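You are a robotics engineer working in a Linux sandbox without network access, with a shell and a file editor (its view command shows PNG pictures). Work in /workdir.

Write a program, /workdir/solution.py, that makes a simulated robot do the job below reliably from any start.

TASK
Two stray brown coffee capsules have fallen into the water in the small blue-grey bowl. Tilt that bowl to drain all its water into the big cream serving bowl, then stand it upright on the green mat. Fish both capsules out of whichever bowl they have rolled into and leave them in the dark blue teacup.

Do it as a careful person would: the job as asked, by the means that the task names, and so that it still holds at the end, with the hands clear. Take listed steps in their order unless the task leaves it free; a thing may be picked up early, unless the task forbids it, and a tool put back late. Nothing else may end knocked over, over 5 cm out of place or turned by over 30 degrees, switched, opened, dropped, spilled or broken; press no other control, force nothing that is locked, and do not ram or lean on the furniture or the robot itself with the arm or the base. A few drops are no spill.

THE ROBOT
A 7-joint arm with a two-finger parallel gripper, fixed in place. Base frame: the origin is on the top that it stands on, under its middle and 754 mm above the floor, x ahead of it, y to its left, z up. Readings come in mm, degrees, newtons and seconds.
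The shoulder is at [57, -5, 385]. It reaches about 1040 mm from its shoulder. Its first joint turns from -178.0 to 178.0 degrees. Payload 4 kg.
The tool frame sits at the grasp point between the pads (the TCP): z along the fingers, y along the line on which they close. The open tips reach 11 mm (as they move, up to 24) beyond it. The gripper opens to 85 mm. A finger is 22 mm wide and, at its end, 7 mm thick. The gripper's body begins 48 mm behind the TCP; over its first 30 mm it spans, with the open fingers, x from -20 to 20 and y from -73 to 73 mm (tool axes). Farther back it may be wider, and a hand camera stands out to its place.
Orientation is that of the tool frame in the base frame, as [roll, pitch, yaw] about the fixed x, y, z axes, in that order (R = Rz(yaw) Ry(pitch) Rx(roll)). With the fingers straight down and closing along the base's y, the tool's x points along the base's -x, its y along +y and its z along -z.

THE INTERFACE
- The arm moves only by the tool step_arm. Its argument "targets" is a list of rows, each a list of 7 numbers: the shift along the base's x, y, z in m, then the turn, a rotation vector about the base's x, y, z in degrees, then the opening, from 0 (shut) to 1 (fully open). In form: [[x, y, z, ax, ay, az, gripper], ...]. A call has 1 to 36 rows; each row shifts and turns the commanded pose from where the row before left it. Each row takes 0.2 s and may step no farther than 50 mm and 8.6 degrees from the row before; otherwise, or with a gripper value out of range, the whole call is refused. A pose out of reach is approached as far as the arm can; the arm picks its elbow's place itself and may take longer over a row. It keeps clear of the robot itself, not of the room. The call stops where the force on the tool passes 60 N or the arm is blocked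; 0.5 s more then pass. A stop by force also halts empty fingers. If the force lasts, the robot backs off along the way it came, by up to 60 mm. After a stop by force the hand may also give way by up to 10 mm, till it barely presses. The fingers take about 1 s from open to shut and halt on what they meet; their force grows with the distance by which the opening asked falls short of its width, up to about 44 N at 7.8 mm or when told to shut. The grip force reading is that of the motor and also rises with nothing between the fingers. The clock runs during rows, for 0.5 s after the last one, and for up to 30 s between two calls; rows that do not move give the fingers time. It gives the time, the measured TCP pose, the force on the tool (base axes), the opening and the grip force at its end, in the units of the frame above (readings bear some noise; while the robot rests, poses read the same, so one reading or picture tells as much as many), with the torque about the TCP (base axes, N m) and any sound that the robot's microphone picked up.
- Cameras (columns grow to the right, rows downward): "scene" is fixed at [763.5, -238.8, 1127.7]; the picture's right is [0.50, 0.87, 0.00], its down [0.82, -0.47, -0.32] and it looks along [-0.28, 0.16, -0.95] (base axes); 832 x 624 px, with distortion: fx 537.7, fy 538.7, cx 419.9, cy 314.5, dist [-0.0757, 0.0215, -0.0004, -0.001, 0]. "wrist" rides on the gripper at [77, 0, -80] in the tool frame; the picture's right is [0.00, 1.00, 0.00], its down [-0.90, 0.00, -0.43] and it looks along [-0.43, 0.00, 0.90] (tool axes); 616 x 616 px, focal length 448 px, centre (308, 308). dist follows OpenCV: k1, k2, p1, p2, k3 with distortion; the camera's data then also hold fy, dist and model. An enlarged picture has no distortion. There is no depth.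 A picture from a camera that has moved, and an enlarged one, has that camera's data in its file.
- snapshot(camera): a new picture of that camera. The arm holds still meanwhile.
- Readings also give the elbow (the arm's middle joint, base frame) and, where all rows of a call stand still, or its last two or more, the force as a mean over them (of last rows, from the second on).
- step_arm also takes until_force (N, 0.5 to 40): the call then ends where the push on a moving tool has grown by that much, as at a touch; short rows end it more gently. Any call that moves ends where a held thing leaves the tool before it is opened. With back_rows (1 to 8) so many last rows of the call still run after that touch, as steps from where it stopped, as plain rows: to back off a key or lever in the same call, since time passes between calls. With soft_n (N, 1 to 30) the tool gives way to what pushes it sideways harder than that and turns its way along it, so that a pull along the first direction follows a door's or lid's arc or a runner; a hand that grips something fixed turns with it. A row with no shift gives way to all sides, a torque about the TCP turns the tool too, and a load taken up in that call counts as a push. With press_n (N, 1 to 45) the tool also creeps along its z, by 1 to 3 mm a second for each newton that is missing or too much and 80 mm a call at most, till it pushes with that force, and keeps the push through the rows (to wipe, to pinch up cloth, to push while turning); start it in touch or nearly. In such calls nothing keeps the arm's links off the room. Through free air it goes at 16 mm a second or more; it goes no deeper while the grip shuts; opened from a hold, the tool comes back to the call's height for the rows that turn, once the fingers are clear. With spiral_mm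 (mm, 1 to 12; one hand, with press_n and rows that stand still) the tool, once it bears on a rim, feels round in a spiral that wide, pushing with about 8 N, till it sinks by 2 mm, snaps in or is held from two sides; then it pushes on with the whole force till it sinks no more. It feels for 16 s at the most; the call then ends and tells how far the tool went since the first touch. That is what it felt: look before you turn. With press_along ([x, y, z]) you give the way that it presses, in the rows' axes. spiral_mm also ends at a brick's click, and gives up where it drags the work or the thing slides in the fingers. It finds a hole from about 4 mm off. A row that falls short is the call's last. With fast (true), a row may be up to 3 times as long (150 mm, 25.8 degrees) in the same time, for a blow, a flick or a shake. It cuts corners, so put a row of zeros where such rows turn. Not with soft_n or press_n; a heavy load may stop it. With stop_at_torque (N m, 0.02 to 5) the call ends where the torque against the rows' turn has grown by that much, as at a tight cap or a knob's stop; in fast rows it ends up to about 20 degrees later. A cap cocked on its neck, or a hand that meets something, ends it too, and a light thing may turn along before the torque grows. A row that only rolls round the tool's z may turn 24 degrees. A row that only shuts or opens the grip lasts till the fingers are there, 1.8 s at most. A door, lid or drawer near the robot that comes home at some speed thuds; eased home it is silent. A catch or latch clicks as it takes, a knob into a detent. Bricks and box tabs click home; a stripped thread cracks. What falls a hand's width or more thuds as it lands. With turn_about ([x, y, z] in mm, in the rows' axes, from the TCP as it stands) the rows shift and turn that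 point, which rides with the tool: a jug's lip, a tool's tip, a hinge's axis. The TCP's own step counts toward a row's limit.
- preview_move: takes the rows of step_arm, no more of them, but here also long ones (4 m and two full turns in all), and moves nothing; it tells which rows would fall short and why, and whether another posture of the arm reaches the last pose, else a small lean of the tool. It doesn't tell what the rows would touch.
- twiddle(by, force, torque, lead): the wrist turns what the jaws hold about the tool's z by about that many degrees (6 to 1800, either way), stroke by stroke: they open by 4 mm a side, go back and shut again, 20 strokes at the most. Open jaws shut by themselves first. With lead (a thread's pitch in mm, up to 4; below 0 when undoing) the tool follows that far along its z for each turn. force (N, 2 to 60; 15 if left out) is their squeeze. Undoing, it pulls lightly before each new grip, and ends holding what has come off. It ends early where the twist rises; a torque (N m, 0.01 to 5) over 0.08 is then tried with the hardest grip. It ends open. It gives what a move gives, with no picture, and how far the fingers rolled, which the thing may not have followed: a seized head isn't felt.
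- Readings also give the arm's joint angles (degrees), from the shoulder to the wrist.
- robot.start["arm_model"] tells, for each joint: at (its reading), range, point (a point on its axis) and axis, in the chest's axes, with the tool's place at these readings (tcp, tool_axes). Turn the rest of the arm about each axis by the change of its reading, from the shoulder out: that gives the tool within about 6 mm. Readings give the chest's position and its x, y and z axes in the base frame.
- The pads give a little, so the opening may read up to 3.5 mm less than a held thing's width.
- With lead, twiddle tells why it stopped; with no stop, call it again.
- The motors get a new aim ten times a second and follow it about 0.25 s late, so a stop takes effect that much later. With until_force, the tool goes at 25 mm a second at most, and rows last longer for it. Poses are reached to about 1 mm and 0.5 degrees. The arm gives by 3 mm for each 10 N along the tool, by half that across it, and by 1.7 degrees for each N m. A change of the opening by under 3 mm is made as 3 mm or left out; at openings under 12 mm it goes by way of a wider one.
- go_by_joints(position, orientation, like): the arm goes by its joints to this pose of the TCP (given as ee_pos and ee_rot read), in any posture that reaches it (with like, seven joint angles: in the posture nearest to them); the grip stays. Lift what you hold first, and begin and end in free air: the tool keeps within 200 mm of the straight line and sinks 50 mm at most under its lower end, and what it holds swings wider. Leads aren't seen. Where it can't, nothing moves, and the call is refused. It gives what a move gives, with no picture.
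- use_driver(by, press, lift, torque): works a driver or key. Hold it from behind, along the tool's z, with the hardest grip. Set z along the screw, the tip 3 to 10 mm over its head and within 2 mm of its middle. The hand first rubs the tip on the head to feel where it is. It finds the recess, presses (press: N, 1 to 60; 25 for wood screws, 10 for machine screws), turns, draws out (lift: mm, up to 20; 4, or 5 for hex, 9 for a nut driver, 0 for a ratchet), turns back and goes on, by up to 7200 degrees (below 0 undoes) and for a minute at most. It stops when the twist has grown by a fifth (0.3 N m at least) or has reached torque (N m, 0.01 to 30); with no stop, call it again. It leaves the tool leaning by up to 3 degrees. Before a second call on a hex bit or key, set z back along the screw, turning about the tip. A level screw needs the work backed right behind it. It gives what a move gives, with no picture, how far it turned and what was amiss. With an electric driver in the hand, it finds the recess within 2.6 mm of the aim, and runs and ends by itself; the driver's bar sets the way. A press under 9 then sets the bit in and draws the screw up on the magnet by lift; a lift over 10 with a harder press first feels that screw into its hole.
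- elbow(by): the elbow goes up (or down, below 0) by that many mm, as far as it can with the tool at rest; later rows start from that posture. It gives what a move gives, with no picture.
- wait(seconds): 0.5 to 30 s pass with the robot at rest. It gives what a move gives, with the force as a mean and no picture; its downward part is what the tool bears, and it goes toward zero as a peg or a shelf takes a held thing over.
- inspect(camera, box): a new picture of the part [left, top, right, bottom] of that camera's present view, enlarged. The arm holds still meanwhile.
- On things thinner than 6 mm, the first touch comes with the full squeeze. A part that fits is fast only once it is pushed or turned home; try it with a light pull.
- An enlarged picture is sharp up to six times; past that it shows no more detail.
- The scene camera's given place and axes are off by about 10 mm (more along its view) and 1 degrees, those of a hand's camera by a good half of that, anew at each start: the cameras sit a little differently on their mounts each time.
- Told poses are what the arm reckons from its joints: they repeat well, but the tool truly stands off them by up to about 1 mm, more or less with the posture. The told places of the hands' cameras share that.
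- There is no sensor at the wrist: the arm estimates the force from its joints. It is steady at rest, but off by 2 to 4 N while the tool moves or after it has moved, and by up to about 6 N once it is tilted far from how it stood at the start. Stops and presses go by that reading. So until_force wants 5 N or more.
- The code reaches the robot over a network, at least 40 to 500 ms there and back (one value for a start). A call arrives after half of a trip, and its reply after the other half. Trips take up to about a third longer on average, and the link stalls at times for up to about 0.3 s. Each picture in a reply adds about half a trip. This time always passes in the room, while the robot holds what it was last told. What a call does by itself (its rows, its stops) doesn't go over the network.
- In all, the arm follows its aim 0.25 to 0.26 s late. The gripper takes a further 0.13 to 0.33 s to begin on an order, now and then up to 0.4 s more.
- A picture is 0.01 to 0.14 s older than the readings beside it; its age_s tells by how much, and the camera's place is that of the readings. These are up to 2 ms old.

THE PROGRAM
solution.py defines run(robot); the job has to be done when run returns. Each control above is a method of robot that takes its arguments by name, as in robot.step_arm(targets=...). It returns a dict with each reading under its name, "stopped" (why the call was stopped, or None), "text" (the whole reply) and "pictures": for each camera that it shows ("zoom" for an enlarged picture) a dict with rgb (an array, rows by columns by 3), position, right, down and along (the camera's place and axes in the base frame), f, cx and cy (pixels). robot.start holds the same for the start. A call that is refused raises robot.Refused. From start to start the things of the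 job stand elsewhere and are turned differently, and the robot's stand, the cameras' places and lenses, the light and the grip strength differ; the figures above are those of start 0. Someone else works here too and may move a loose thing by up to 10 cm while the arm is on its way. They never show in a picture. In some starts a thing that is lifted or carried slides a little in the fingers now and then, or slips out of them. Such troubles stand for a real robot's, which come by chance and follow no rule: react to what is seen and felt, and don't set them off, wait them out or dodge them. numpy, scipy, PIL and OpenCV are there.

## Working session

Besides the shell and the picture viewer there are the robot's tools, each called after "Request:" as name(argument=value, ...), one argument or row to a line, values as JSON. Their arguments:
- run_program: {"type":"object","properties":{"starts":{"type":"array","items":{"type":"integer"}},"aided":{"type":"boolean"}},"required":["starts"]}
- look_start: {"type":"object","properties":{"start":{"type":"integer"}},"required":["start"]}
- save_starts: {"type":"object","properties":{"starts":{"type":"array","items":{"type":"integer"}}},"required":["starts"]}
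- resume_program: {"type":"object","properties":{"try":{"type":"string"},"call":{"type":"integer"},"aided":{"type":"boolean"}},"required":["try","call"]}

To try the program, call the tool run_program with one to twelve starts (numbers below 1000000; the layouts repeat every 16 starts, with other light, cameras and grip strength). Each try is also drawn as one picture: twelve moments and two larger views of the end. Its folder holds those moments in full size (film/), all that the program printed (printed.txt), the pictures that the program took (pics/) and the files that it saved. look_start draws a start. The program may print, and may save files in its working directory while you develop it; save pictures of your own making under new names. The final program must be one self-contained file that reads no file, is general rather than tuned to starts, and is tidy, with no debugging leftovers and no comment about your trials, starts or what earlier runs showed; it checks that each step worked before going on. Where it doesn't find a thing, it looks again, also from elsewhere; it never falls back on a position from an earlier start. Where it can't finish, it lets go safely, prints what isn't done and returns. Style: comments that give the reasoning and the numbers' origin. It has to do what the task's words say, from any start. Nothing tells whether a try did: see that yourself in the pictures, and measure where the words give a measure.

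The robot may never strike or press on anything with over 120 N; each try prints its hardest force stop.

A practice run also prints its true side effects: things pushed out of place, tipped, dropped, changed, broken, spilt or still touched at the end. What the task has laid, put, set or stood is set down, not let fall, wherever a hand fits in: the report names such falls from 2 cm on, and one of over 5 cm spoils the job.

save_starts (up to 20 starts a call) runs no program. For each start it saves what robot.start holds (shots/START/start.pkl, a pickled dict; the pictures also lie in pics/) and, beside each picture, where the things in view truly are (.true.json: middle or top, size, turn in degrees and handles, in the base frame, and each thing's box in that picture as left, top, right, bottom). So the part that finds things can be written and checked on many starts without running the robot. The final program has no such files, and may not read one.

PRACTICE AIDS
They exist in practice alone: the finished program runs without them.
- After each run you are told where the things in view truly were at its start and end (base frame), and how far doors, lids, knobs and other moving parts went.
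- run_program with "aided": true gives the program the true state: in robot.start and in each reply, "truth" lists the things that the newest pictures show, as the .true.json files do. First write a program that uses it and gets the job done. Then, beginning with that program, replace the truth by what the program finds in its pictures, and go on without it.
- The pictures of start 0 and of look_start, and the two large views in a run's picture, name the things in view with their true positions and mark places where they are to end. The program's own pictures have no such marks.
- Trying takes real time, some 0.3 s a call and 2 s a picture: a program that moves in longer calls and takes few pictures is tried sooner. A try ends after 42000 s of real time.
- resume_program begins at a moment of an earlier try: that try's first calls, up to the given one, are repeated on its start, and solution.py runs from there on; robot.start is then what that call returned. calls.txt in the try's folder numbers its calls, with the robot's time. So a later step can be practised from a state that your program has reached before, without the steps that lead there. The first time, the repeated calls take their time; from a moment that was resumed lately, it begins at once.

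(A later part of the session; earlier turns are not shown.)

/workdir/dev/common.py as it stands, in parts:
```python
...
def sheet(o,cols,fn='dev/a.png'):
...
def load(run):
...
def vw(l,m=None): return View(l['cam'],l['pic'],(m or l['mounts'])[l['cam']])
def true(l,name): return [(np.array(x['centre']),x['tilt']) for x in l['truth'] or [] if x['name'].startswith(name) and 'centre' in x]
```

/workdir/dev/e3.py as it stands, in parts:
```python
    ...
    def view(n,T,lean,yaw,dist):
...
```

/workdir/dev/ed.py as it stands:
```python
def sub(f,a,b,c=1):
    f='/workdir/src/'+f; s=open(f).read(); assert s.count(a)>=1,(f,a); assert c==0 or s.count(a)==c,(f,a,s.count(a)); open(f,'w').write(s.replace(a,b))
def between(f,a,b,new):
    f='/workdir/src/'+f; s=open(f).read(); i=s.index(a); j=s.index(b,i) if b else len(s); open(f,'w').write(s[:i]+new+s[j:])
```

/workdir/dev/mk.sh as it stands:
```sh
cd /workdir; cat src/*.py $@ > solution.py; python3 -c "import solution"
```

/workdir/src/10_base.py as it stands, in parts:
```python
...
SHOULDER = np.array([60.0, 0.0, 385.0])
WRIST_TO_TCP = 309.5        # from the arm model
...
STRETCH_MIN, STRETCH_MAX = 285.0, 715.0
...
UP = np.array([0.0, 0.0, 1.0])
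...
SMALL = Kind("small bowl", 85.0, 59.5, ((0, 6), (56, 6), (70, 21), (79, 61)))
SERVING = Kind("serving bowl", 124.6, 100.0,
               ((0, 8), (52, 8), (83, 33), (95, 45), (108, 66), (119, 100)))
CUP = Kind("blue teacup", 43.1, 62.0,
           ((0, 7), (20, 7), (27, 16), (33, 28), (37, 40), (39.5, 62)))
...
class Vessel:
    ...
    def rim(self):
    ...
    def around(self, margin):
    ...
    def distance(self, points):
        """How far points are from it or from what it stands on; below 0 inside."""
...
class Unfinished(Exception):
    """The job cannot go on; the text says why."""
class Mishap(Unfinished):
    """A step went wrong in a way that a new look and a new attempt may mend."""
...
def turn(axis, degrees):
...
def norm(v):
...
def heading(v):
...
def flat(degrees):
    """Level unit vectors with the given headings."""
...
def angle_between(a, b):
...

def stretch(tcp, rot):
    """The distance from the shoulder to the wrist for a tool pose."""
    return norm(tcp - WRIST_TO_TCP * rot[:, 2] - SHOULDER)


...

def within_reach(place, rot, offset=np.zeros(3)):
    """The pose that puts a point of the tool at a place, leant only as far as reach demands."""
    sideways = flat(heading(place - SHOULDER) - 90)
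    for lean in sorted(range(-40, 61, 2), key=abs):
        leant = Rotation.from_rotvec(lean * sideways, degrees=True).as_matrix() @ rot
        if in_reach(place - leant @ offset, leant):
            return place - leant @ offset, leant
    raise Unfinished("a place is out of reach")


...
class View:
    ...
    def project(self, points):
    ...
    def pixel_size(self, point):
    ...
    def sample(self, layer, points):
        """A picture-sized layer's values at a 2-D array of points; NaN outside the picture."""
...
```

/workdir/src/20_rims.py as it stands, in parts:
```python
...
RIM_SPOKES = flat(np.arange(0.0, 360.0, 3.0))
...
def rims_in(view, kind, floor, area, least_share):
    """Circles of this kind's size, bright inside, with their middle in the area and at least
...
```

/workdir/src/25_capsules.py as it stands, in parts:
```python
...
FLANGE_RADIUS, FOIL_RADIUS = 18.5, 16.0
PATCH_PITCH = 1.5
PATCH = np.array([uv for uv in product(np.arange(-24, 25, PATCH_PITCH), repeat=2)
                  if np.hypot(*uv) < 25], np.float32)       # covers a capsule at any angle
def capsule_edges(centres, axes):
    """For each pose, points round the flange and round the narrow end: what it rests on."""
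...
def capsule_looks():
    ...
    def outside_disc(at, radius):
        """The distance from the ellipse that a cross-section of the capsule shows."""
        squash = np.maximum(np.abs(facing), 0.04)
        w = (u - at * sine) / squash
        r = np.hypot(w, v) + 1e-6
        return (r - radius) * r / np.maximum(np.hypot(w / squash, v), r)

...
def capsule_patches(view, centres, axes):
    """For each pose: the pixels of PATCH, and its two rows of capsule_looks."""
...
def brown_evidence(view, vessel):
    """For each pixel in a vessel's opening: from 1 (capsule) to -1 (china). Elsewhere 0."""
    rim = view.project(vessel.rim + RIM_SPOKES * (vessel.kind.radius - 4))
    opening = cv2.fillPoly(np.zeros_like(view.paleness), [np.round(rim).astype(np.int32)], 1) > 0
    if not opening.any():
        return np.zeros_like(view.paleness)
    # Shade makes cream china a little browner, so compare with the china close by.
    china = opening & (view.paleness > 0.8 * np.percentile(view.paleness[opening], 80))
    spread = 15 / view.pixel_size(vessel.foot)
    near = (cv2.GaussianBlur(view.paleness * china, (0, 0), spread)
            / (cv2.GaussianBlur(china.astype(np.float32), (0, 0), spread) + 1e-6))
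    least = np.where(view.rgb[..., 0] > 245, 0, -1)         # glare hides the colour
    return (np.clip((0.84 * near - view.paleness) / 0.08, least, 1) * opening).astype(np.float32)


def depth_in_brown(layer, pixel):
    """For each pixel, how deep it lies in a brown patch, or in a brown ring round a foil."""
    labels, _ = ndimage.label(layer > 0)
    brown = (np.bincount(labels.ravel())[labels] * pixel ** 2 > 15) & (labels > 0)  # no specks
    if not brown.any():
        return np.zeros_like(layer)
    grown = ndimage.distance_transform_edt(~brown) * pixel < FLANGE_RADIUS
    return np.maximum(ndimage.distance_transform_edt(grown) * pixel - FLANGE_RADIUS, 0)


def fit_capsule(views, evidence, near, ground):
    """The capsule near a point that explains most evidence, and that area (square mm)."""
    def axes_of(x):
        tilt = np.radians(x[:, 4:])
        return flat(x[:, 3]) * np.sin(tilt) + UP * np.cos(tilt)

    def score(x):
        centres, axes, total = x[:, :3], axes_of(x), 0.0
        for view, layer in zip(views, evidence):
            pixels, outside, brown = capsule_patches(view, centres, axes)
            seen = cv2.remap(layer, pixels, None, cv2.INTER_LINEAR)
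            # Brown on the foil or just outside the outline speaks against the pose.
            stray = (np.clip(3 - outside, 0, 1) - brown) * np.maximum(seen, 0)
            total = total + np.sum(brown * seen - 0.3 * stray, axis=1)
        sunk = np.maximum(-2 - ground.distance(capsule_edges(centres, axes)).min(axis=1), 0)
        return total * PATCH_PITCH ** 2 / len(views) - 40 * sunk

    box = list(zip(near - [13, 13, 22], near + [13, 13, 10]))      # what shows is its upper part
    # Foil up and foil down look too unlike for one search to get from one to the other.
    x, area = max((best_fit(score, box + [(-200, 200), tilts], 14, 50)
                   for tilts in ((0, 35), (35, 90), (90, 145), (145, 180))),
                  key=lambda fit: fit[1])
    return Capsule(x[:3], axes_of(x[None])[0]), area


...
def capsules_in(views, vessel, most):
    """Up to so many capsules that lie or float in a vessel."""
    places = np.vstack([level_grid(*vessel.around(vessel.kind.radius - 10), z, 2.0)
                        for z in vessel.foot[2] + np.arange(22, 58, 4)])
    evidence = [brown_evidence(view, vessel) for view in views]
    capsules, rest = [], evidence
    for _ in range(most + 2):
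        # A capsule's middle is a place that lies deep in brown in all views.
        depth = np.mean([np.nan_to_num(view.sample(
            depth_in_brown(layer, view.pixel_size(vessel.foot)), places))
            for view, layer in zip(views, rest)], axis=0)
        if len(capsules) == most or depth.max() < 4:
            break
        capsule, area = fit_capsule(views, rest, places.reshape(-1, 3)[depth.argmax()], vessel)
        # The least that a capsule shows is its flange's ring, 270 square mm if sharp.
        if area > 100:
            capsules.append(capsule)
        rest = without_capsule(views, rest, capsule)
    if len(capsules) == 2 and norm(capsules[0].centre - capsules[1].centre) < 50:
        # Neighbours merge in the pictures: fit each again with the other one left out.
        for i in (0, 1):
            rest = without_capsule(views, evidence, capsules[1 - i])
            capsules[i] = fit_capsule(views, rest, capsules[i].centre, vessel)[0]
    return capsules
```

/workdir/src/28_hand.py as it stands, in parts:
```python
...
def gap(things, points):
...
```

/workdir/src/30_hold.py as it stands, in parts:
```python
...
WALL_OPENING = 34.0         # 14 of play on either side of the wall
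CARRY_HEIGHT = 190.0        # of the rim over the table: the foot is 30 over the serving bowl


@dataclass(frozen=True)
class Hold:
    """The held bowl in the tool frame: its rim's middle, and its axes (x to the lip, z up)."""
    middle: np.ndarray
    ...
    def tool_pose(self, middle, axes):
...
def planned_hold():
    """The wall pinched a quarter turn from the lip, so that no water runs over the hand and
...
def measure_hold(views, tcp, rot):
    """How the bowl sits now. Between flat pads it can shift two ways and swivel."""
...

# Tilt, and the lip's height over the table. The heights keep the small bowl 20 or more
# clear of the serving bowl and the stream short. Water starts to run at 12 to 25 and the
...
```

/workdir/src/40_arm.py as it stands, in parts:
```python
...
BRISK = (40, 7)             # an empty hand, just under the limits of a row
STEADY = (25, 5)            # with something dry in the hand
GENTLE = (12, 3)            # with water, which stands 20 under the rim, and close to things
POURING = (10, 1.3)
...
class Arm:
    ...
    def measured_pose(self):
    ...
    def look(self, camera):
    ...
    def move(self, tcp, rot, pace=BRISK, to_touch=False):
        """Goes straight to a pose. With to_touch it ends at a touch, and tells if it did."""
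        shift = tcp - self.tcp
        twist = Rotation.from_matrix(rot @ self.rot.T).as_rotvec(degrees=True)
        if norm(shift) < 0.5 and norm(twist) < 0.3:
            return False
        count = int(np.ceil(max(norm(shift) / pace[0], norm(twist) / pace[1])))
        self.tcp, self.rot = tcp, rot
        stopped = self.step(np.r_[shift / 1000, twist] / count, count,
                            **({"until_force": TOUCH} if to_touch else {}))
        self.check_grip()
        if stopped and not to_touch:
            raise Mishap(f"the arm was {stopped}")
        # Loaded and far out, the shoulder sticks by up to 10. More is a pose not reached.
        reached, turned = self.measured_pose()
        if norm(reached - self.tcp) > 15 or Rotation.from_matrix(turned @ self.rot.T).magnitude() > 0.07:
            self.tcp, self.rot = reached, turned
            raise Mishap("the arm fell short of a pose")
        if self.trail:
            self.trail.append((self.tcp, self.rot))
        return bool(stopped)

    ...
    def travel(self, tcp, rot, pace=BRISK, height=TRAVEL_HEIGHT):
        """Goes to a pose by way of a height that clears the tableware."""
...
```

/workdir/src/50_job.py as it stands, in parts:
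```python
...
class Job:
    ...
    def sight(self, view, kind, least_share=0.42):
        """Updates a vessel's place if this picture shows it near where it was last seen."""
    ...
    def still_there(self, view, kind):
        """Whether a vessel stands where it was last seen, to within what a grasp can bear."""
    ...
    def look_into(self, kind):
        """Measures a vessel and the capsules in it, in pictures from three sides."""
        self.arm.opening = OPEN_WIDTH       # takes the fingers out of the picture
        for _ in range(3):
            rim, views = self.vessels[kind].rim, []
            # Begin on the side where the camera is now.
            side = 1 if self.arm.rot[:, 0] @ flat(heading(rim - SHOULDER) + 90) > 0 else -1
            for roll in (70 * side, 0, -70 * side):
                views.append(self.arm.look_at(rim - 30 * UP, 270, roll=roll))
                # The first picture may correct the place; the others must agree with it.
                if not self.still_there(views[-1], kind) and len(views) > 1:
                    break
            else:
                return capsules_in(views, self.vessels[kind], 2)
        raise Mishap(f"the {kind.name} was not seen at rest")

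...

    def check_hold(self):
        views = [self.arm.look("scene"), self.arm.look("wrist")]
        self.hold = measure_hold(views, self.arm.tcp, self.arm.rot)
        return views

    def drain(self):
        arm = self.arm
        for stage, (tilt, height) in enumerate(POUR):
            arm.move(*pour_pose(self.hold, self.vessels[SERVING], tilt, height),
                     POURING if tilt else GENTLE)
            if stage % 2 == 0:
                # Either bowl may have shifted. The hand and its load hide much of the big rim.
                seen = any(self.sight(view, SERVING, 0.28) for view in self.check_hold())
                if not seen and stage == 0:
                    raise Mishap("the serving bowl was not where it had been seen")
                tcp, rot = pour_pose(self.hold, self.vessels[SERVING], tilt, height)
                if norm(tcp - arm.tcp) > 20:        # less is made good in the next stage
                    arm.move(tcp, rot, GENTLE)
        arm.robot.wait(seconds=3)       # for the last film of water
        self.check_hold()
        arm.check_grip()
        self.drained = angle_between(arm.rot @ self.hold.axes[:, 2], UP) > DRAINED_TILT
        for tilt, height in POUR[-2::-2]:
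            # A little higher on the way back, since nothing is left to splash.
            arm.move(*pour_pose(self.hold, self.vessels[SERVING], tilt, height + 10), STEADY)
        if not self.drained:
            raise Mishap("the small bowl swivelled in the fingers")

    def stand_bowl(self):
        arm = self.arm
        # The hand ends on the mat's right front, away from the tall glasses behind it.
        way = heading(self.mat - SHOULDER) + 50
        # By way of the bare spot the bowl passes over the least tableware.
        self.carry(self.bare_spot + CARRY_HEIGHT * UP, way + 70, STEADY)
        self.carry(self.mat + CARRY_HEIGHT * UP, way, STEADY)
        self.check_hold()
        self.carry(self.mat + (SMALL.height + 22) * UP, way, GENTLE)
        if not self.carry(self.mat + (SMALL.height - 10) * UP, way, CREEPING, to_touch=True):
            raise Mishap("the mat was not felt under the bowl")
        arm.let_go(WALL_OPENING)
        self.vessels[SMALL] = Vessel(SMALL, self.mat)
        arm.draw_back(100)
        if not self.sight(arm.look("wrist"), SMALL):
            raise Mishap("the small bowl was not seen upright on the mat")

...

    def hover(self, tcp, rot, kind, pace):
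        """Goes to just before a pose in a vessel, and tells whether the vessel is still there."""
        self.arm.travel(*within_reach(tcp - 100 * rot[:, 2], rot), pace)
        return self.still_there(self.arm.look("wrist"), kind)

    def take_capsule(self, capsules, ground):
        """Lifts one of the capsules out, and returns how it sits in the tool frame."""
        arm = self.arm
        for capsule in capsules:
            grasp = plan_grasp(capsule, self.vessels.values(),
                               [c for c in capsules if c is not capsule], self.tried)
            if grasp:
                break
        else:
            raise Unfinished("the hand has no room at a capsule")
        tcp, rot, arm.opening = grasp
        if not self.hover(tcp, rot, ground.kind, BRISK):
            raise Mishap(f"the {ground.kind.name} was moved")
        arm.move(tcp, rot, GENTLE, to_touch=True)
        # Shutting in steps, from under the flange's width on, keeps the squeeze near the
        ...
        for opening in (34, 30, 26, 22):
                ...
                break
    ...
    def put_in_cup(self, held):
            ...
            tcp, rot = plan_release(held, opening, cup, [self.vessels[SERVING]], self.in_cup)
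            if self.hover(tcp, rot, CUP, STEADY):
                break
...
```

```bash
cd /workdir; cat > dev/lg.sh <<'E'
sed -n "$2,$3p" runs/$1/log.txt | grep -v ' wait ' | sed -E 's/<[a-z_]+//; s/serving\[[^ ]* ?//; s/teacup\[[^ ]* ?//g; s/cpu0\.[0-9] //; s/ +/ /g; s/\[ /[/g; s/; the commanded.*//' | cut -c1-170
E
sh dev/lg.sh 012_start2 32 44; echo; sh dev/lg.sh 012_start5 31 45; echo; grep -n stand_bowl runs/012_start5/log.txt | head -8 | sed -E 's/ +/ /g' | cut -c1-170
```

```text
32 take_bowl step 6 t57 [466.7 47.9 36.7] [166 0 -4] F[1. 0.4 -0.8] ask34 w33.9 f0.0 q[17 53 1 110 30 25 -48] 
33 take_bowl step 1 t58 [466.9 48.3 37.4] [166 0 -4] F[1. 3.3 2.7] ask0 w3.8 f39.4 q[17 53 1 110 30 25 -48] 
34 take_bowl step 6 t60 [466.7 48.2 52.5] [166 0 -4] F[0.5 1.1 -8.4] ask0 w3.8 f40.1 q[16 51 0 110 29 27 -47] 
35 carry step 10 t63 [466.9 48.2 168.5] [166 0 -4] F[-0.5 0.6 -8.6] ask0 w3.8 f40.2 q[10 36 -8 108 26 44 -42] 
36 check_hold PIC#11 scene washing[461,-29,152]/1 coffee [474,-31,153]/67 coffee [431,-29,153]/64 
37 check_hold PIC#12 wrist washing[461,-28,152]/1 coffee [474,-30,152]/65 coffee [431,-29,154]/65 
38 drain step 32 t71 [840.6 9.5 168.9] [166 1 84] F[2.7 0.1 -8. ] ask0 w3.8 f40.0 q[-5 74 -33 28 37 69 73] 
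39 check_hold PIC#13 scene washing[918,1,154]/1 coffee [931,18,156]/66 coffee [934,-45,153]/62
40 check_hold PIC#14 wrist washing[919,1,153]/1 coffee [932,18,154]/65 coffee [934,-45,157]/64
41 drain step 11 t76 [852.7 21.4 155.9] [167 -10 76] F[0.6 1.6 -8.2] ask0 w3.8 f40.0 q[-8 76 -37 27 31 66 68] 
42 drain step 15 t80 [871.3 34.8 129.1] [168 -20 60] F[1.1 0.9 -5.3] ask0 w3.8 f39.7 q[-10 77 -36 32 27 55 53] stopped in row 15: the arm was blocked
43 free_hand step 7 t82 [846.6 20.8 139. ] [168 -10 76] F[2.5 1.2 -8.3] ask0 w3.8 f39.7 q[-8 77 -36 28 30 66 69] 
44 free_hand step 2 t83 [846. 21. 134.7] [168 -10 76] F[0.1 1.4 -7.8] ask0 w3.8 f39.8 q[-8 77 -35 29 30 64 69] stopped in row 2: the arm was blocked

31 take_bowl PIC#10 wrist washing[469,-7,22]/0 coffee [489,-7,27]/65 coffee [449,-8,27]/64 
32 take_bowl step 6 t54 [471.7 69.3 37.8] [166 0 -1] F[-1. -0.2 0.7] ask34 w33.9 f0.1 q[19 53 0 108 30 26 -48] 
33 take_bowl step 1 t55 [472.5 69.3 37.7] [167 0 -1] F[0.4 0.4 1.5] ask0 w3.9 f22.8 q[19 53 0 108 30 26 -48] 
34 take_bowl step 6 t58 [471.6 69.7 51.7] [167 0 -1] F[0.2 -0.5 1.5] ask0 w3.9 f23.3 q[18 51 -1 109 30 28 -47] 
35 carry step 10 t60 [472. 69.9 168.5] [168 0 -1] F[-0.5 0.4 -6.2] ask0 w3.9 f23.0 q[12 37 -8 107 25 43 -39] 
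36 check_hold PIC#11 scene washing[467,-10,138]/2 coffee [481,-15,142]/65 coffee [439,-15,142]/64 
37 check_hold PIC#12 wrist washing[467,-10,138]/2 coffee [481,-15,143]/64 coffee [439,-15,143]/64 
38 free_hand step 8 t63 [471.4 69.5 77.8] [166 0 -1] F[-1.2 -1.1 -6. ] ask0 w3.9 f23.1 q[17 48 -3 109 29 32 -46] 
39 free_hand step 16 t67 [472.1 69.9 50.1] [166 0 -1] F[-1.7 0.7 -3.9] ask0 w3.9 f23.0 q[19 52 0 108 30 28 -48] stopped in row 14: the force on the tool changed by as muc
40 free_hand step 1 t68 [471.7 69.4 50.1] [167 0 -1] F[-0.5 0.3 0.2] ask34 w33.9 f0.0 q[18 52 -1 108 30 28 -47] 
41 free_hand step 5 t71 [472.2 94. 145.9] [167 0 -1] F[-0.6 -1.4 0.8] ask34 w33.9 f0.0 q[18 40 -6 106 24 42 -43] 
42 overviews step 1 t72 [472.5 93.8 179.6] [167 0 -1] F[-0.8 0.2 0.6] ask34 w33.9 f0.1 q[17 36 -7 105 23 47 -41] 
43 overviews step 12 t75 [401.9 -329.6 384.3] [-179 0 -44] F[0.4 -2. -1.3] ask34 w33.9 f0.0 q[-43 24 3 80 -2 77 2] 
44 overviews go_b t77 [401.5 -329.8 385.1] [-180 0 -44] F[-1. 0. -0.5] ask-1 w33.9 f0.0 q[-42 24 3 80 -2 76 1] 
45 overviews PIC#13 scene washing[467,-11,22]/0 coffee [484,-14,27]/64 coffee [438,-16,27]/64

79:79 carry<stand_bowl cpu0.0 step 17 t138 [505.6 70.6 197.8] [166 17 -23] F[ 0. -0.8 -3.6] ask0 w3.9 f23.1 q[ 26 50 28 79 -15 78 -17] 
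80:80 carry<stand_bowl cpu0.0 step 15 t141 [420.7 236.7 203.2] [166 17 -93] F[-0.8 -2. -3.9] ask0 w3.9 f23.0 q[ 42 40 36 103 -47 65 -72] 
81:81 check_hold<stand_bowl cpu0.0 PIC#27 scene washing[341,250,183]/18 serving[739,4,42]/0 coffee [763,26,27]/65 teacup[801,210,23]/0 coffee [734,47,27]/64 teacup[538,32
82:82 check_hold<stand_bowl cpu0.0 PIC#28 wrist washing[341,250,183]/18 serving[739,4,42]/0 coffee [763,26,27]/65 teacup[801,210,23]/0 coffee [734,47,27]/64 teacup[538,32
83:83 carry<stand_bowl cpu0.3 step 10 t144 [417.6 242.2 83.2] [166 3 -89] F[-0.9 0.1 -2.3] ask0 w3.9 f22.8 q[ 49 55 35 100 -46 55 -78] 
84:84 carry<stand_bowl cpu0.0 step 13 t148 [418.6 242. 52.7] [166 3 -89] F[-0.4 -0.2 1.8] ask0 w3.9 f22.9 q[ 48 59 34 99 -49 53 -76] 
119:119 carry<stand_bowl cpu0.3 step 4 t227 [494.6 67.2 167.7] [166 -1 -18] F[-1.9 -2.4 -2.6] ask0 w3.9 f22.9 q[ 13 40 -5 100 20 49 -50] 
120:120 carry<stand_bowl cpu0.0 step 15 t230 [412.7 245.9 174.8] [167 -1 -88] F[-0.8 -0.9 -3.5] ask0 w3.9 f22.9 q[ 34 41 5 96 -10 56 -112] 
```

```bash
cd /workdir && cat > dev/t6.py <<'E'
# measure_hold on all check_hold pairs
exec(open('dev/common.py').read())
o=[];E=[]
for run in [r.split('/')[1] for p in sys.argv[1:] for r in sorted(glob.glob(f'runs/{p}*/log.pkl'))]:
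    L=load(run)
    for i,l in enumerate(L):
        if l['name'].startswith('check_hold') and l['cam']=='wrist':
            vs=[vw(L[i-1]),vw(l)]
            h=measure_hold(vs,l['p'],l['R']); ax=l['R']@h.axes[:,2]; c=l['p']+l['R']@h.middle-29*ax
            (tc,tt),=true(l,'washing') or true(L[i-1],'washing'); p=planned_hold()
            e=(c-tc)@l['R']; a=angle_between(ax,UP)-tt; E.append([norm(e),abs(a)])
            if norm(e)>7 or abs(a)>4:
                if len(o)<16: print(run,i,'err',e,round(a),'true tilt',tt,'dev',(tc-l['p'])@l['R']-(p.middle-29*p.axes[:,2]))
                for v in vs:
                    im=np.ascontiguousarray(v.picture['rgb'][:,:,::-1]).copy()
                    for hh,col in ((p,(0,0,255)),(h,(0,255,0))):
                        for u in v.project(l['p']+(hh.middle+85*RIM_SPOKES[::2]@hh.axes.T)@l['R'].T): cv2.circle(im,tuple(int(a+.5) for a in u),3*(v.camera=='wrist'),col,-1)
                    if v.camera=='scene': im=cv2.getRectSubPix(im,(150,150),tuple(v.project(c)))
                    o.append(cv2.resize(im,(300,300)))
print(len(E),np.percentile(E,[50,90,99,100],axis=0).T)
if o: sheet(o[:8],4)
E
python3 dev/t6.py 012; python3 - <<'E'
exec(open('dev/common.py').read())
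for run in ('012_start0','012_start5','012_start6'):
    L=load(run); n=0
    for i,l in enumerate(L[:-1]):
        if L[i+1]['name'].startswith('overviews') and l['name'][:5] in('hover','look_') and n<2:
            n+=1; v=vw(l); v.calibrated=False
            print(run,i,l['name'],[(s.vessel.foot-l['V'][SERVING].foot,round(s.radius,1),round(s.share,2)) for s in rims_in(v,SERVING,l['table'],l['V'][SERVING].around(110),.1)][:3])
E
```

```text
012_start0 18 err [ 5.2 -0.6 -6.5] 0 true tilt 48 dev [-5.9  0.6  4.5]
012_start0 22 err [-19.3  -0.3  25.7] -22 true tilt 94 dev [-5.9  0.3  4. ]
012_start0 36 err [-17.7  -0.2  22.9] -21 true tilt 92 dev [-1.2  0.2  1.3]
012_start0 50 err [-18.   -0.4  21.7] -22 true tilt 92 dev [0.6 0.4 3.9]
012_start0 64 err [-18.3   0.2  23.2] -21 true tilt 92 dev [ 3.6 -0.2  1. ]
012_start0 78 err [-6.2 -0.1  9.2] -6 true tilt 92 dev [ 2.1  0.1 11.9]
012_start0 92 err [-18.5  -0.2  22.5] -21 true tilt 92 dev [0.7 0.2 5.7]
012_start5 26 err [16.6  1.6 28.9] 21 true tilt 101 dev [-4.8 -1.6  1.5]
86 [[ 2.5 28.2 34.6 36.1]
 [ 0.7 15.1 22.6 24.3]]
012_start0 116 hover<take_capsule [(array([-1. , -0.5,  0. ]), np.float64(125.7), 0.3)]
012_start0 121 hover<take_capsule [(array([-1.8, -0.6,  0. ]), np.float64(125.7), 0.28)]
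012_start5 42 hover<take_capsule []
012_start5 47 hover<take_capsule []
012_start6 88 hover<take_capsule [(array([-0.1, -0.5,  0. ]), np.float64(126.8), 0.32)]
012_start6 93 hover<take_capsule [(array([-0.8, -0.2,  0. ]), np.float64(126.7), 0.29)]
```

View /workdir/dev/a.png

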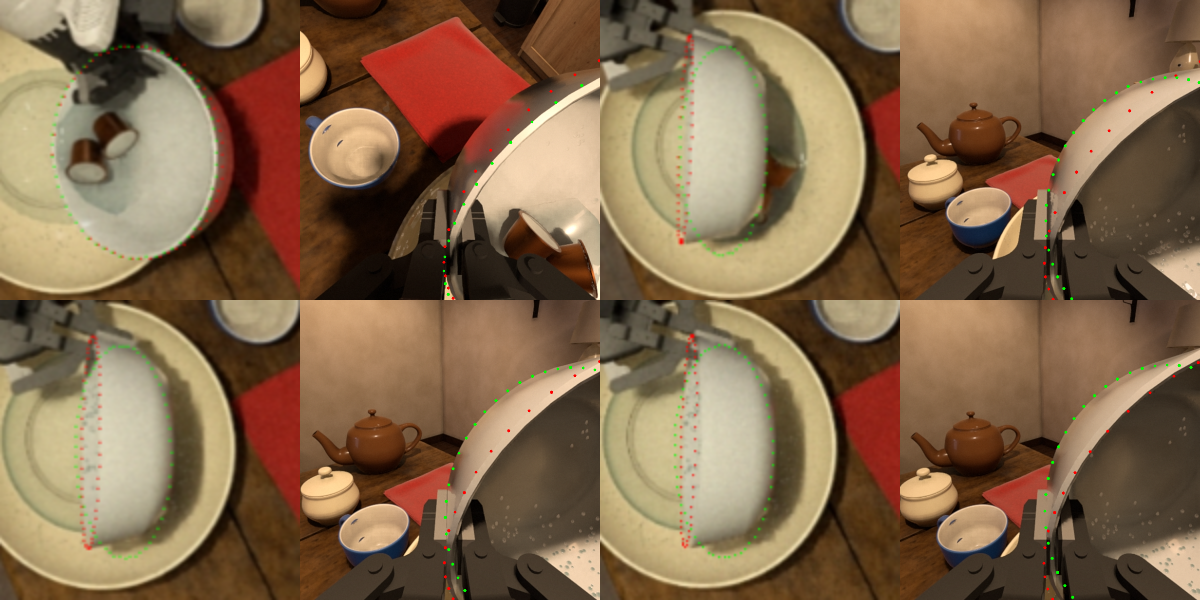

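```bash
cd /workdir && python3 - <<'E'
exec(open('dev/common.py').read())
p=planned_hold()
for run in ('012_start0','012_start2','012_start5','012_start6'):
    L=load(run); s=''
    for i,l in enumerate(L):
        if l['name'].startswith('check_hold') and l['cam']=='wrist':
            (tc,tt),=true(l,'washing') or true(L[i-1],'washing')
            d=(tc-l['p'])@l['R']-(p.middle-29*p.axes[:,2])
            if 'take_bowl' in l['name']: s+='\n   '
            s+=f' {tt}°:{d[2]:.0f}'
            if tt<8:
                h=measure_hold([vw(L[i-1]),vw(l)],l['p'],l['R']); e=(l['p']+l['R']@(h.middle-29*h.axes[:,2])-tc)@l['R']
                s+=f'(e{e[2]:.0f},{angle_between(h.axes[:,2],p.axes[:,2]):.0f}°)'
    print(run,s)
    print([ (round(true(l,'coffee')[0][0][2]-l['table'])) for l in L[9:10]])
E
```

```text
012_start0 
    2°:3(e-2,1°) 2°:5(e-1,1°) 16°:5 48°:5 75°:4 94°:4
    1°:2(e1,1°) 1°:2(e-0,0°) 21°:2 45°:1 75°:1 92°:1
    1°:2(e-0,0°) 0°:2(e-2,1°) 20°:5 42°:5 74°:4 92°:4
    1°:1(e1,0°) 0°:1(e-2,2°) 21°:1 43°:1 74°:1 92°:1
    1°:13(e-0,0°) 1°:13(e-3,1°) 21°:13 44°:13 74°:12 92°:12
    1°:6(e1,0°) 0°:6(e-1,1°) 21°:6 43°:6 74°:6 92°:6
    1°:2(e-0,0°) 3°:17(e-1,3°) 19°:17 44°:17 74°:17 92°:16 3°:17(e-1,4°)
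[32]
012_start2 
    1°:1(e-0,0°) 1°:1(e-1,2°)
[32]
012_start5 
    2°:14(e-2,0°)
    1°:2(e-1,0°) 1°:1(e0,0°) 19°:1 45°:1 72°:2 101°:2 18°:8
    1°:2(e-1,0°) 1°:2(e-4,1°)
[35]
012_start6 
    1°:1(e-0,0°) 1°:-1(e-3,1°) 22°:-1 44°:0 74°:0 93°:0
    1°:2(e-0,0°) 2°:1(e-0,1°) 21°:1 43°:2 75°:2 92°:1
    1°:1(e0,0°) 1°:-0(e-1,0°) 20°:1 44°:1 75°:1 92°:0
    1°:-0(e1,0°) 1°:-1(e1,0°) 23°:-1 45°:0 75°:0 92°:-0
    1°:2(e-0,0°) 1°:1(e-1,1°) 21°:1 45°:1 75°:1 115°:1 1°:1(e1,0°)
[37]
```

```bash
cd /workdir && python3 - <<'E'
exec(open('dev/ed.py').read())
between('30_hold.py','# Tilt, and the lip',None,'''def overhang(pose):
    """How far out from the shoulder the wrist stands, on the level."""
    return norm(shoulder_to_wrist(*pose)[:2])


def pour_pose(hold, serving, tilt, room):
    """The tool pose that holds the lip over the serving bowl at this tilt: as low as keeps
    that much room between the bowls, for a short stream, but not under the big one's rim."""
    outward = heading(serving.foot - SHOULDER)
    # The wrist can stay 150 short of the lip. If that is not enough, pour into the near half.
    nearer = np.clip(norm((serving.foot - SHOULDER)[:2]) - 150 - LOADED_OVERHANG, 0, 65)
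    poses = []
    # Pouring to the right and a little toward the robot keeps the wrist at mid-range and
    # off the laid part of the table. Swing from that only as far as the load demands.
    for swing in sorted(range(-30, 61, 3), key=abs):
        way = outward - 115 + swing
        axes = turn("z", way) @ turn("y", tilt)
        # The stream lands about 40 beyond the lip, and so within 70 of the middle.
        lip = serving.rim + (15 - 0.4 * nearer) * flat(way) - nearer * flat(outward)
        middle = lip - SMALL.radius * axes[:, 0]
        while gap([serving], middle + BOWL_OUTSIDE @ axes.T) < room:
            middle += 2 * UP
        poses.append(hold.tool_pose(middle, axes))
        if overhang(poses[-1]) <= LOADED_OVERHANG:
            break
    pose = min(poses, key=overhang)
    if not in_reach(*pose):
        raise Unfinished("the serving bowl is out of reach")
    return pose
''')
sub('30_hold.py','''the foot is 30 over the serving bowl
''','''the foot is 30 over the serving bowl
LOADED_OVERHANG = 640.0     # with the wrist 700 out, the shoulder cannot lift the full bowl
# Rings round the rim, the foot of the wall and the base, from the rim's middle.
BOWL_OUTSIDE = np.vstack([radius * RIM_SPOKES + z * UP for radius, z in
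                          ((85, 0), (81, -19), (76, -38), (66, -52), (56, -60), (28, -60))])
''')
between('10_base.py','def stretch','def within_reach','''def shoulder_to_wrist(tcp, rot):
    return tcp - WRIST_TO_TCP * rot[:, 2] - SHOULDER


def in_reach(tcp, rot):
    return STRETCH_MIN <= norm(shoulder_to_wrist(tcp, rot)) <= STRETCH_MAX


''')
between('50_job.py','    def check_hold','    def stand_bowl','''    def check_hold(self):
        """Measures the hold anew. The bowl must be level, for the scene camera to see its rim."""
        views = [self.arm.look("scene"), self.arm.look("wrist")]
        self.hold = measure_hold(views, *self.arm.measured_pose())
        return views

    def tilt_bowl(self, tilts, room, pace):
        for tilt in tilts:
            self.arm.move(*pour_pose(self.hold, self.vessels[SERVING], tilt, room), pace)

    def drain(self):
        for _ in range(4):
            serving = self.vessels[SERVING]
            self.tilt_bowl([0], 32, GENTLE)
            # The hand and its load hide much of the big rim.
            if not any(self.sight(view, SERVING, 0.28) for view in self.check_hold()):
                raise Mishap("the serving bowl was not where it had been seen")
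            if norm(self.vessels[SERVING].foot - serving.foot) > 20:
                continue
            hold = self.hold
            # Water starts to run at 12 to 25 and the wall is level at 77. The last step and
            # the pause let the rest run off. The room left is more than one slide takes up.
            self.tilt_bowl([10, 20, 30, 45, 60, 75, 92], 24, POURING)
            self.arm.robot.wait(seconds=2.5)
            self.tilt_bowl([60, 30, 0], 40, STEADY)
            self.check_hold()
            # If it has not swivelled in the fingers, its wall was tipped past level.
            self.drained = angle_between(hold.axes[:, 2], self.hold.axes[:, 2]) < 10
            if self.drained:
                return
        raise Mishap("the small bowl did not follow the hand")

''')
sub('50_job.py','(SMALL.height - 10)','(SMALL.height - 20)')
between('50_job.py','    def hover','    def take_capsule','''    def hover(self, tcp, rot, pace):
        """Goes to just over the rim on the way to a pose in a vessel, for a last look."""
        self.arm.travel(*within_reach(tcp - 100 * rot[:, 2], rot), pace)
        return self.arm.look("wrist")

''')
sub('50_job.py','''        if not self.hover(tcp, rot, ground.kind, BRISK):
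            raise Mishap(f"the {ground.kind.name} was moved")
''','''        view = self.hover(tcp, rot, BRISK)
        if depth_in_brown(view, brown_evidence(view, ground), capsule.centre[None, None]) < 5:
            raise Mishap("the capsule was not where it had been seen")
''')
sub('50_job.py','if self.hover(tcp, rot, CUP, STEADY):','if self.still_there(self.hover(tcp, rot, STEADY), CUP):')
between('25_capsules.py','def depth_in_brown','def fit_capsule','''def depth_in_brown(view, evidence, points):
    """How deep each of a 2-D array of points looks to lie in a brown patch or a foil's ring."""
    pixel = view.pixel_size(points.mean(axis=(0, 1)))
    labels, _ = ndimage.label(evidence > 0)
    brown = (np.bincount(labels.ravel())[labels] * pixel ** 2 > 15) & (labels > 0)  # no specks
    if not brown.any():
        return np.zeros(points.shape[:2])
    grown = ndimage.distance_transform_edt(~brown) * pixel < FLANGE_RADIUS
    depth = np.maximum(ndimage.distance_transform_edt(grown) * pixel - FLANGE_RADIUS, 0)
    return np.nan_to_num(view.sample(depth, points))


''')
between('25_capsules.py','        depth = np.mean([np.nan_to_num','        if len(capsules) == most','''        depth = np.mean([depth_in_brown(*pair, places) for pair in zip(views, rest)], axis=0)
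''')
sub('40_arm.py','Loaded and far out, the shoulder sticks by up to 10.','Loaded and far out, the arm lags by up to 10.')
E
python3 - <<'E'
exec(open('dev/common.py').read())
for S in ([912,-68,-8],[853,-130,-4],[700,50,-4]):
    v=Vessel(SERVING,np.array(S,float)); h=planned_hold(); s=''
    for t in (0,10,20,30,45,60,75,92):
        p,R=pour_pose(h,v,t,24); ax=R@h.axes; lip=p+R@h.middle+85*ax[:,0]
        s+=f' {t}:h{lip[2]-S[2]:.0f},w{heading(ax[:,1])-90:.0f},o{overhang((p,R)):.0f}'
    print(s)
L=load('010_start3')
vs=[vw(L[i]) for i in (36,37,38)]; l=L[38]; cup=l['V'][CUP]
bf=best_fit
def best_fit(score,b,*a):
    x,s=bf(score,b,*a)
    if b[4][0]==0: print(x,round(s),bf(score,[(770,779),(170,179),(12,24),(-200,200),(0,3)]),bf(score,b,40,150))
    return x,s
capsules_in(vs,cup,2)
for v in vs:
    e=brown_evidence(v,cup); print((e>0).sum()*v.pixel_size(cup.foot+UP*34)**2, np.maximum(e,0).sum()*v.pixel_size(cup.foot+UP*34)**2)
E
python3 dev/t7.py 012
```

```text
 0:h184,w-90,o638 10:h178,w-93,o640 20:h168,w-99,o640 30:h154,w-120,o629 45:h136,w-120,o601 60:h120,w-120,o583 75:h108,w-120,o573 92:h108,w-120,o569
 0:h184,w-94,o637 10:h168,w-97,o640 20:h150,w-118,o640 30:h134,w-124,o621 45:h110,w-124,o594 60:h100,w-124,o578 75:h100,w-124,o570 92:h100,w-124,o567
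 0:h184,w-111,o550 10:h164,w-111,o520 20:h148,w-111,o493 30:h130,w-111,o470 45:h102,w-111,o446 60:h100,w-111,o435 75:h100,w-111,o432 92:h100,w-111,o433
[774.4 177.8  24.2 -71.8  27.9] 91 (array([776. , 175.5,  15.4,  94.7,   1. ]), np.float64(58.31389236450195)) (array([774.4, 177.8,  24.4, -71.4,  28. ]), np.float64(91.39229583740234))
312.8138716515654 261.19722846302636
363.27789018134945 282.3248085188446
252.32920666333615 195.0772588896877
012_start0 #128 serving bowl 4.4s n2/2 [(([-0.7,  2.9, -0.9]), 71, 63), (([ 2.2, -5.1,  0.4]), 90, 65)]
012_start5 #54 serving bowl 3.3s n2/2 [(([ 1.7, -0.8, -4.1]), 74, 65), (([ 1.2, -0.8, -4.3]), 68, 64)]
24 triples 2 bad; 42 capsules, err pct [3.  4.2 5.5]
```

```bash
cd /workdir && python3 - <<'E'
exec(open('dev/common.py').read())
for run,ids in (('010_start3',(24,27,36)),('012_start0',(110,113)),('012_start5',(36,39)),('012_start6',(82,85))):
    L=load(run); print(run,L[-1]['mounts']['wrist'],round(L[-1]['table'],1),true(L[0],'washing')[0][0][2]-30.5)
    for i in ids:
        l=L[i+2]; vs=[vw(x) for x in L[i:i+3]]
        ves=min(l['V'].values(),key=lambda v:norm(vs[1].project(v.rim)-300))
        t=true(l,{SMALL:'wash',SERVING:'serv',CUP:'teac'}[ves.kind])[0][0]
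        S=[rims_in(v,ves.kind,ves.foot[2],ves.around(20),.3)[0] for v in vs]
        print('  ',l['name'][:9],ves.kind.name,[(s.vessel.foot[:2]-t[:2],float(round(s.radius,1)),round(s.share,2)) for s in S].__repr__().replace('array',''))
        for k in range(2):
            C=capsules_in(vs,ves,2); tr=true(l,'coffee')
            if C: print('      ',[(min((c.centre-t[0] for t in tr),key=norm),round(angle_between(c.axis,UP))) for c in C].__repr__().replace('array',''))
            m=np.mean([s.vessel.foot for s in S],0)
            for v,s in zip(vs,S): v.position=v.position+m-s.vessel.foot
E
```

```text
010_start3 [ -5.3   0.2 -11.1  -0.1   0.5  -0.7] -5.6 -5.5
   look_into small bowl [(([0.3, 1.4]), 85.5, 0.99), (([0.4, 1.1]), 85.5, 0.93), (([0.5, 1. ]), 85.4, 0.99)]
   look_into serving bowl [(([1. , 0.9]), 125.1, 0.97), (([0.8, 0.8]), 125.2, 0.99), (([1.1, 1. ]), 125.2, 0.97)]
       [(([ 0.7, -0.1,  0.2]), 67), (([2.6, 1.8, 0.1]), 72)]
       [(([ 0.7, -0.2, -0.1]), 67), (([ 2.5,  1.9, -0.8]), 72)]
   look_into blue teacup [(([13.6,  2. ]), 43.4, 0.89), (([12.5,  1.7]), 43.2, 0.93), (([12.9,  1.1]), 43.4, 0.99)]
012_start0 [-2.9 -5.2 -0.8  0.1  0.4 -0.2] -4.5 -4.5
   look_into small bowl [(([-0.5, -0.3]), 85.4, 0.99), (([-0.6, -0.3]), 85.4, 0.98), (([-0.4, -0.2]), 85.4, 0.99)]
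   look_into serving bowl [(([0.2, 0.6]), 125.0, 0.98), (([0.2, 0.7]), 124.7, 0.98), (([-0.1,  0.6]), 124.8, 1.0)]
       [(([ 0. ,  2. , -2.1]), 67), (([ 1.5, -2.1, -1.9]), 77)]
       [(([ 0. ,  2.2, -2. ]), 67), (([ 1.5, -2.2, -1.7]), 77)]
012_start5 [ 6.7 -2.2 12.1 -0.6  0.1  0.3] -8.1 -8.5
   look_into small bowl [(([0.9, 0.4]), 85.2, 0.98), (([0.8, 0.7]), 85.2, 0.99), (([0.3, 0.7]), 85.3, 1.0)]
   look_into serving bowl [(([ 1.1, -0.6]), 124.7, 0.93), (([ 1.1, -0.8]), 124.8, 0.92), (([ 1.2, -0.6]), 124.9, 0.92)]
       [(([ 1.8, -1. , -3.5]), 74), (([ 1.7, -1. , -1.6]), 67)]
       [(([ 1.8, -1. , -3.5]), 75), (([ 1.5, -0.9, -2.5]), 67)]
012_start6 [ 0.9 -1.2  1.2  0.4  0.7  0.5] -4.7 -4.5
   look_into small bowl [(([-0.1,  0.2]), 85.8, 0.97), (([ 0.1, -0.5]), 85.7, 0.94), (([ 0.9, -1.1]), 85.7, 1.0)]
   look_into serving bowl [(([-0. , -1.2]), 125.4, 1.0), (([-0.3, -0.6]), 125.5, 1.0), (([-0.1, -0.3]), 125.4, 0.99)]
       [(([-0.4,  0.5, -0.1]), 65), (([-1.1,  0.3, -0.2]), 66)]
       [(([-0.4,  0.7, -1.2]), 65), (([-1.4,  0.6, -1.5]), 66)]
```

```bash
cd /workdir && python3 - <<'E'
exec(open('dev/common.py').read())
L=load('010_start3')
vs=[vw(L[i]) for i in (36,37,38)]; l=L[38]; cup=l['V'][CUP]; o=[]
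for c,a in ((np.array([776,175.5,15.4]),UP),(np.array([774.4,177.8,24.2]),flat(-71.8)*np.sin(.487)+UP*np.cos(.487))):
  print(cup.distance(capsule_edges(c[None],a[None])).min())
  for v in vs:
    e=brown_evidence(v,cup); px,out,br=capsule_patches(v,c[None],a[None]); seen=cv2.remap(e,px,None,cv2.INTER_LINEAR)
    print((br*seen).sum()*2.25,br.sum()*2.25,((np.clip(3-out,0,1)-br)*np.maximum(seen,0)).sum()*2.25)
    im=np.zeros((33,33,3),'u1'); ij=np.round((PATCH+24)/1.5).astype(int)
    im[ij[:,0],ij[:,1],2]=br[0]*255; im[ij[:,0],ij[:,1],1]=seen[0]*127+128; o.append(cv2.resize(im,(231,231),interpolation=0))
sheet(o,3)
E
```

```text
0.46924583120471475
66.63587 284.5279 99.34802
79.10396 262.35193 153.4242
111.947266 310.3595 81.25575
5.31956389156618
163.35089 269.24005 58.615192
138.19904 410.40405 98.523735
40.001537 557.5274 74.79837
```

View /workdir/dev/a.png

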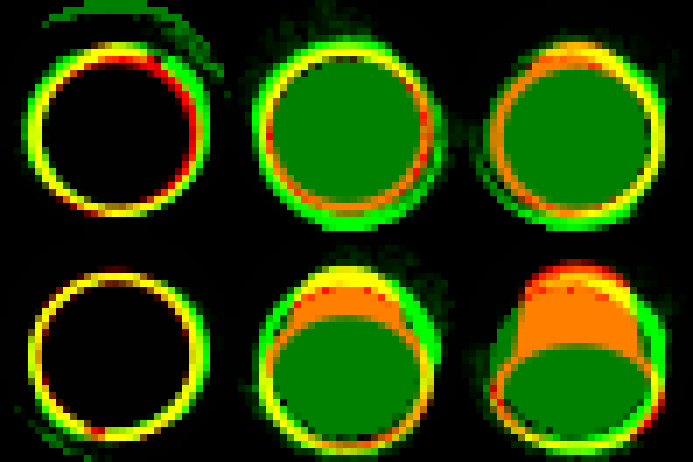

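```bash
cd /workdir && python3 - <<'E'
exec(open('dev/ed.py').read())
sub('25_capsules.py','''PATCH_PITCH = 1.5
''','''LOOK_DISTANCE = 270.0       # from there the hand camera just takes in the serving bowl
PATCH_PITCH = 1.5
''')
sub('25_capsules.py','''        return (r - radius) * r''','''        radius = radius / (1 - at * facing / LOOK_DISTANCE)     # the nearer end looks larger
        return (r - radius) * r''')
sub('25_capsules.py','> 245, 0, -1)         # glare hides the colour','> 245, -0.4, -1)      # glare may hide the colour')
sub('50_job.py','rim - 30 * UP, 270,','rim - 30 * UP, LOOK_DISTANCE,')
E
python3 dev/t7.py 010_start3; python3 dev/t5.py | grep -v '\[\] ' | grep -v v1 | sed 's/array//g'; sh dev/mk.sh dev/hook.py
```

```text
8 triples 0 bad; 5 capsules, err pct [1.2 2.9 3.1]
0 m0 1.3s [(([-1.1,  0.3, -1.7]), 0), (([0.1, 0. , 0.2]), 82)] [0, 78]
2 m0 0.8s [(([-0.7, -0.2, -2.1]), 1)] [0, 66]
2 s0 0.8s [(([-0.4, -1.3, -1.3]), 70)] [66]
3 s0 2.0s [(([ 1.6,  1.2, -0.5]), 119), (([ 1.1, -0. , -2.7]), 120)] [117, 117]
4 s0 1.6s [(([ 0.6, -0.1, -0.6]), 69), (([ 0.2, -0.5,  1.2]), 123)] [118, 65]
9 m0 1.4s [(([-0.4, -0.4, -1.6]), 77), (([-0.8,  0.3, -0.6]), 178)] [78, 180]
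```

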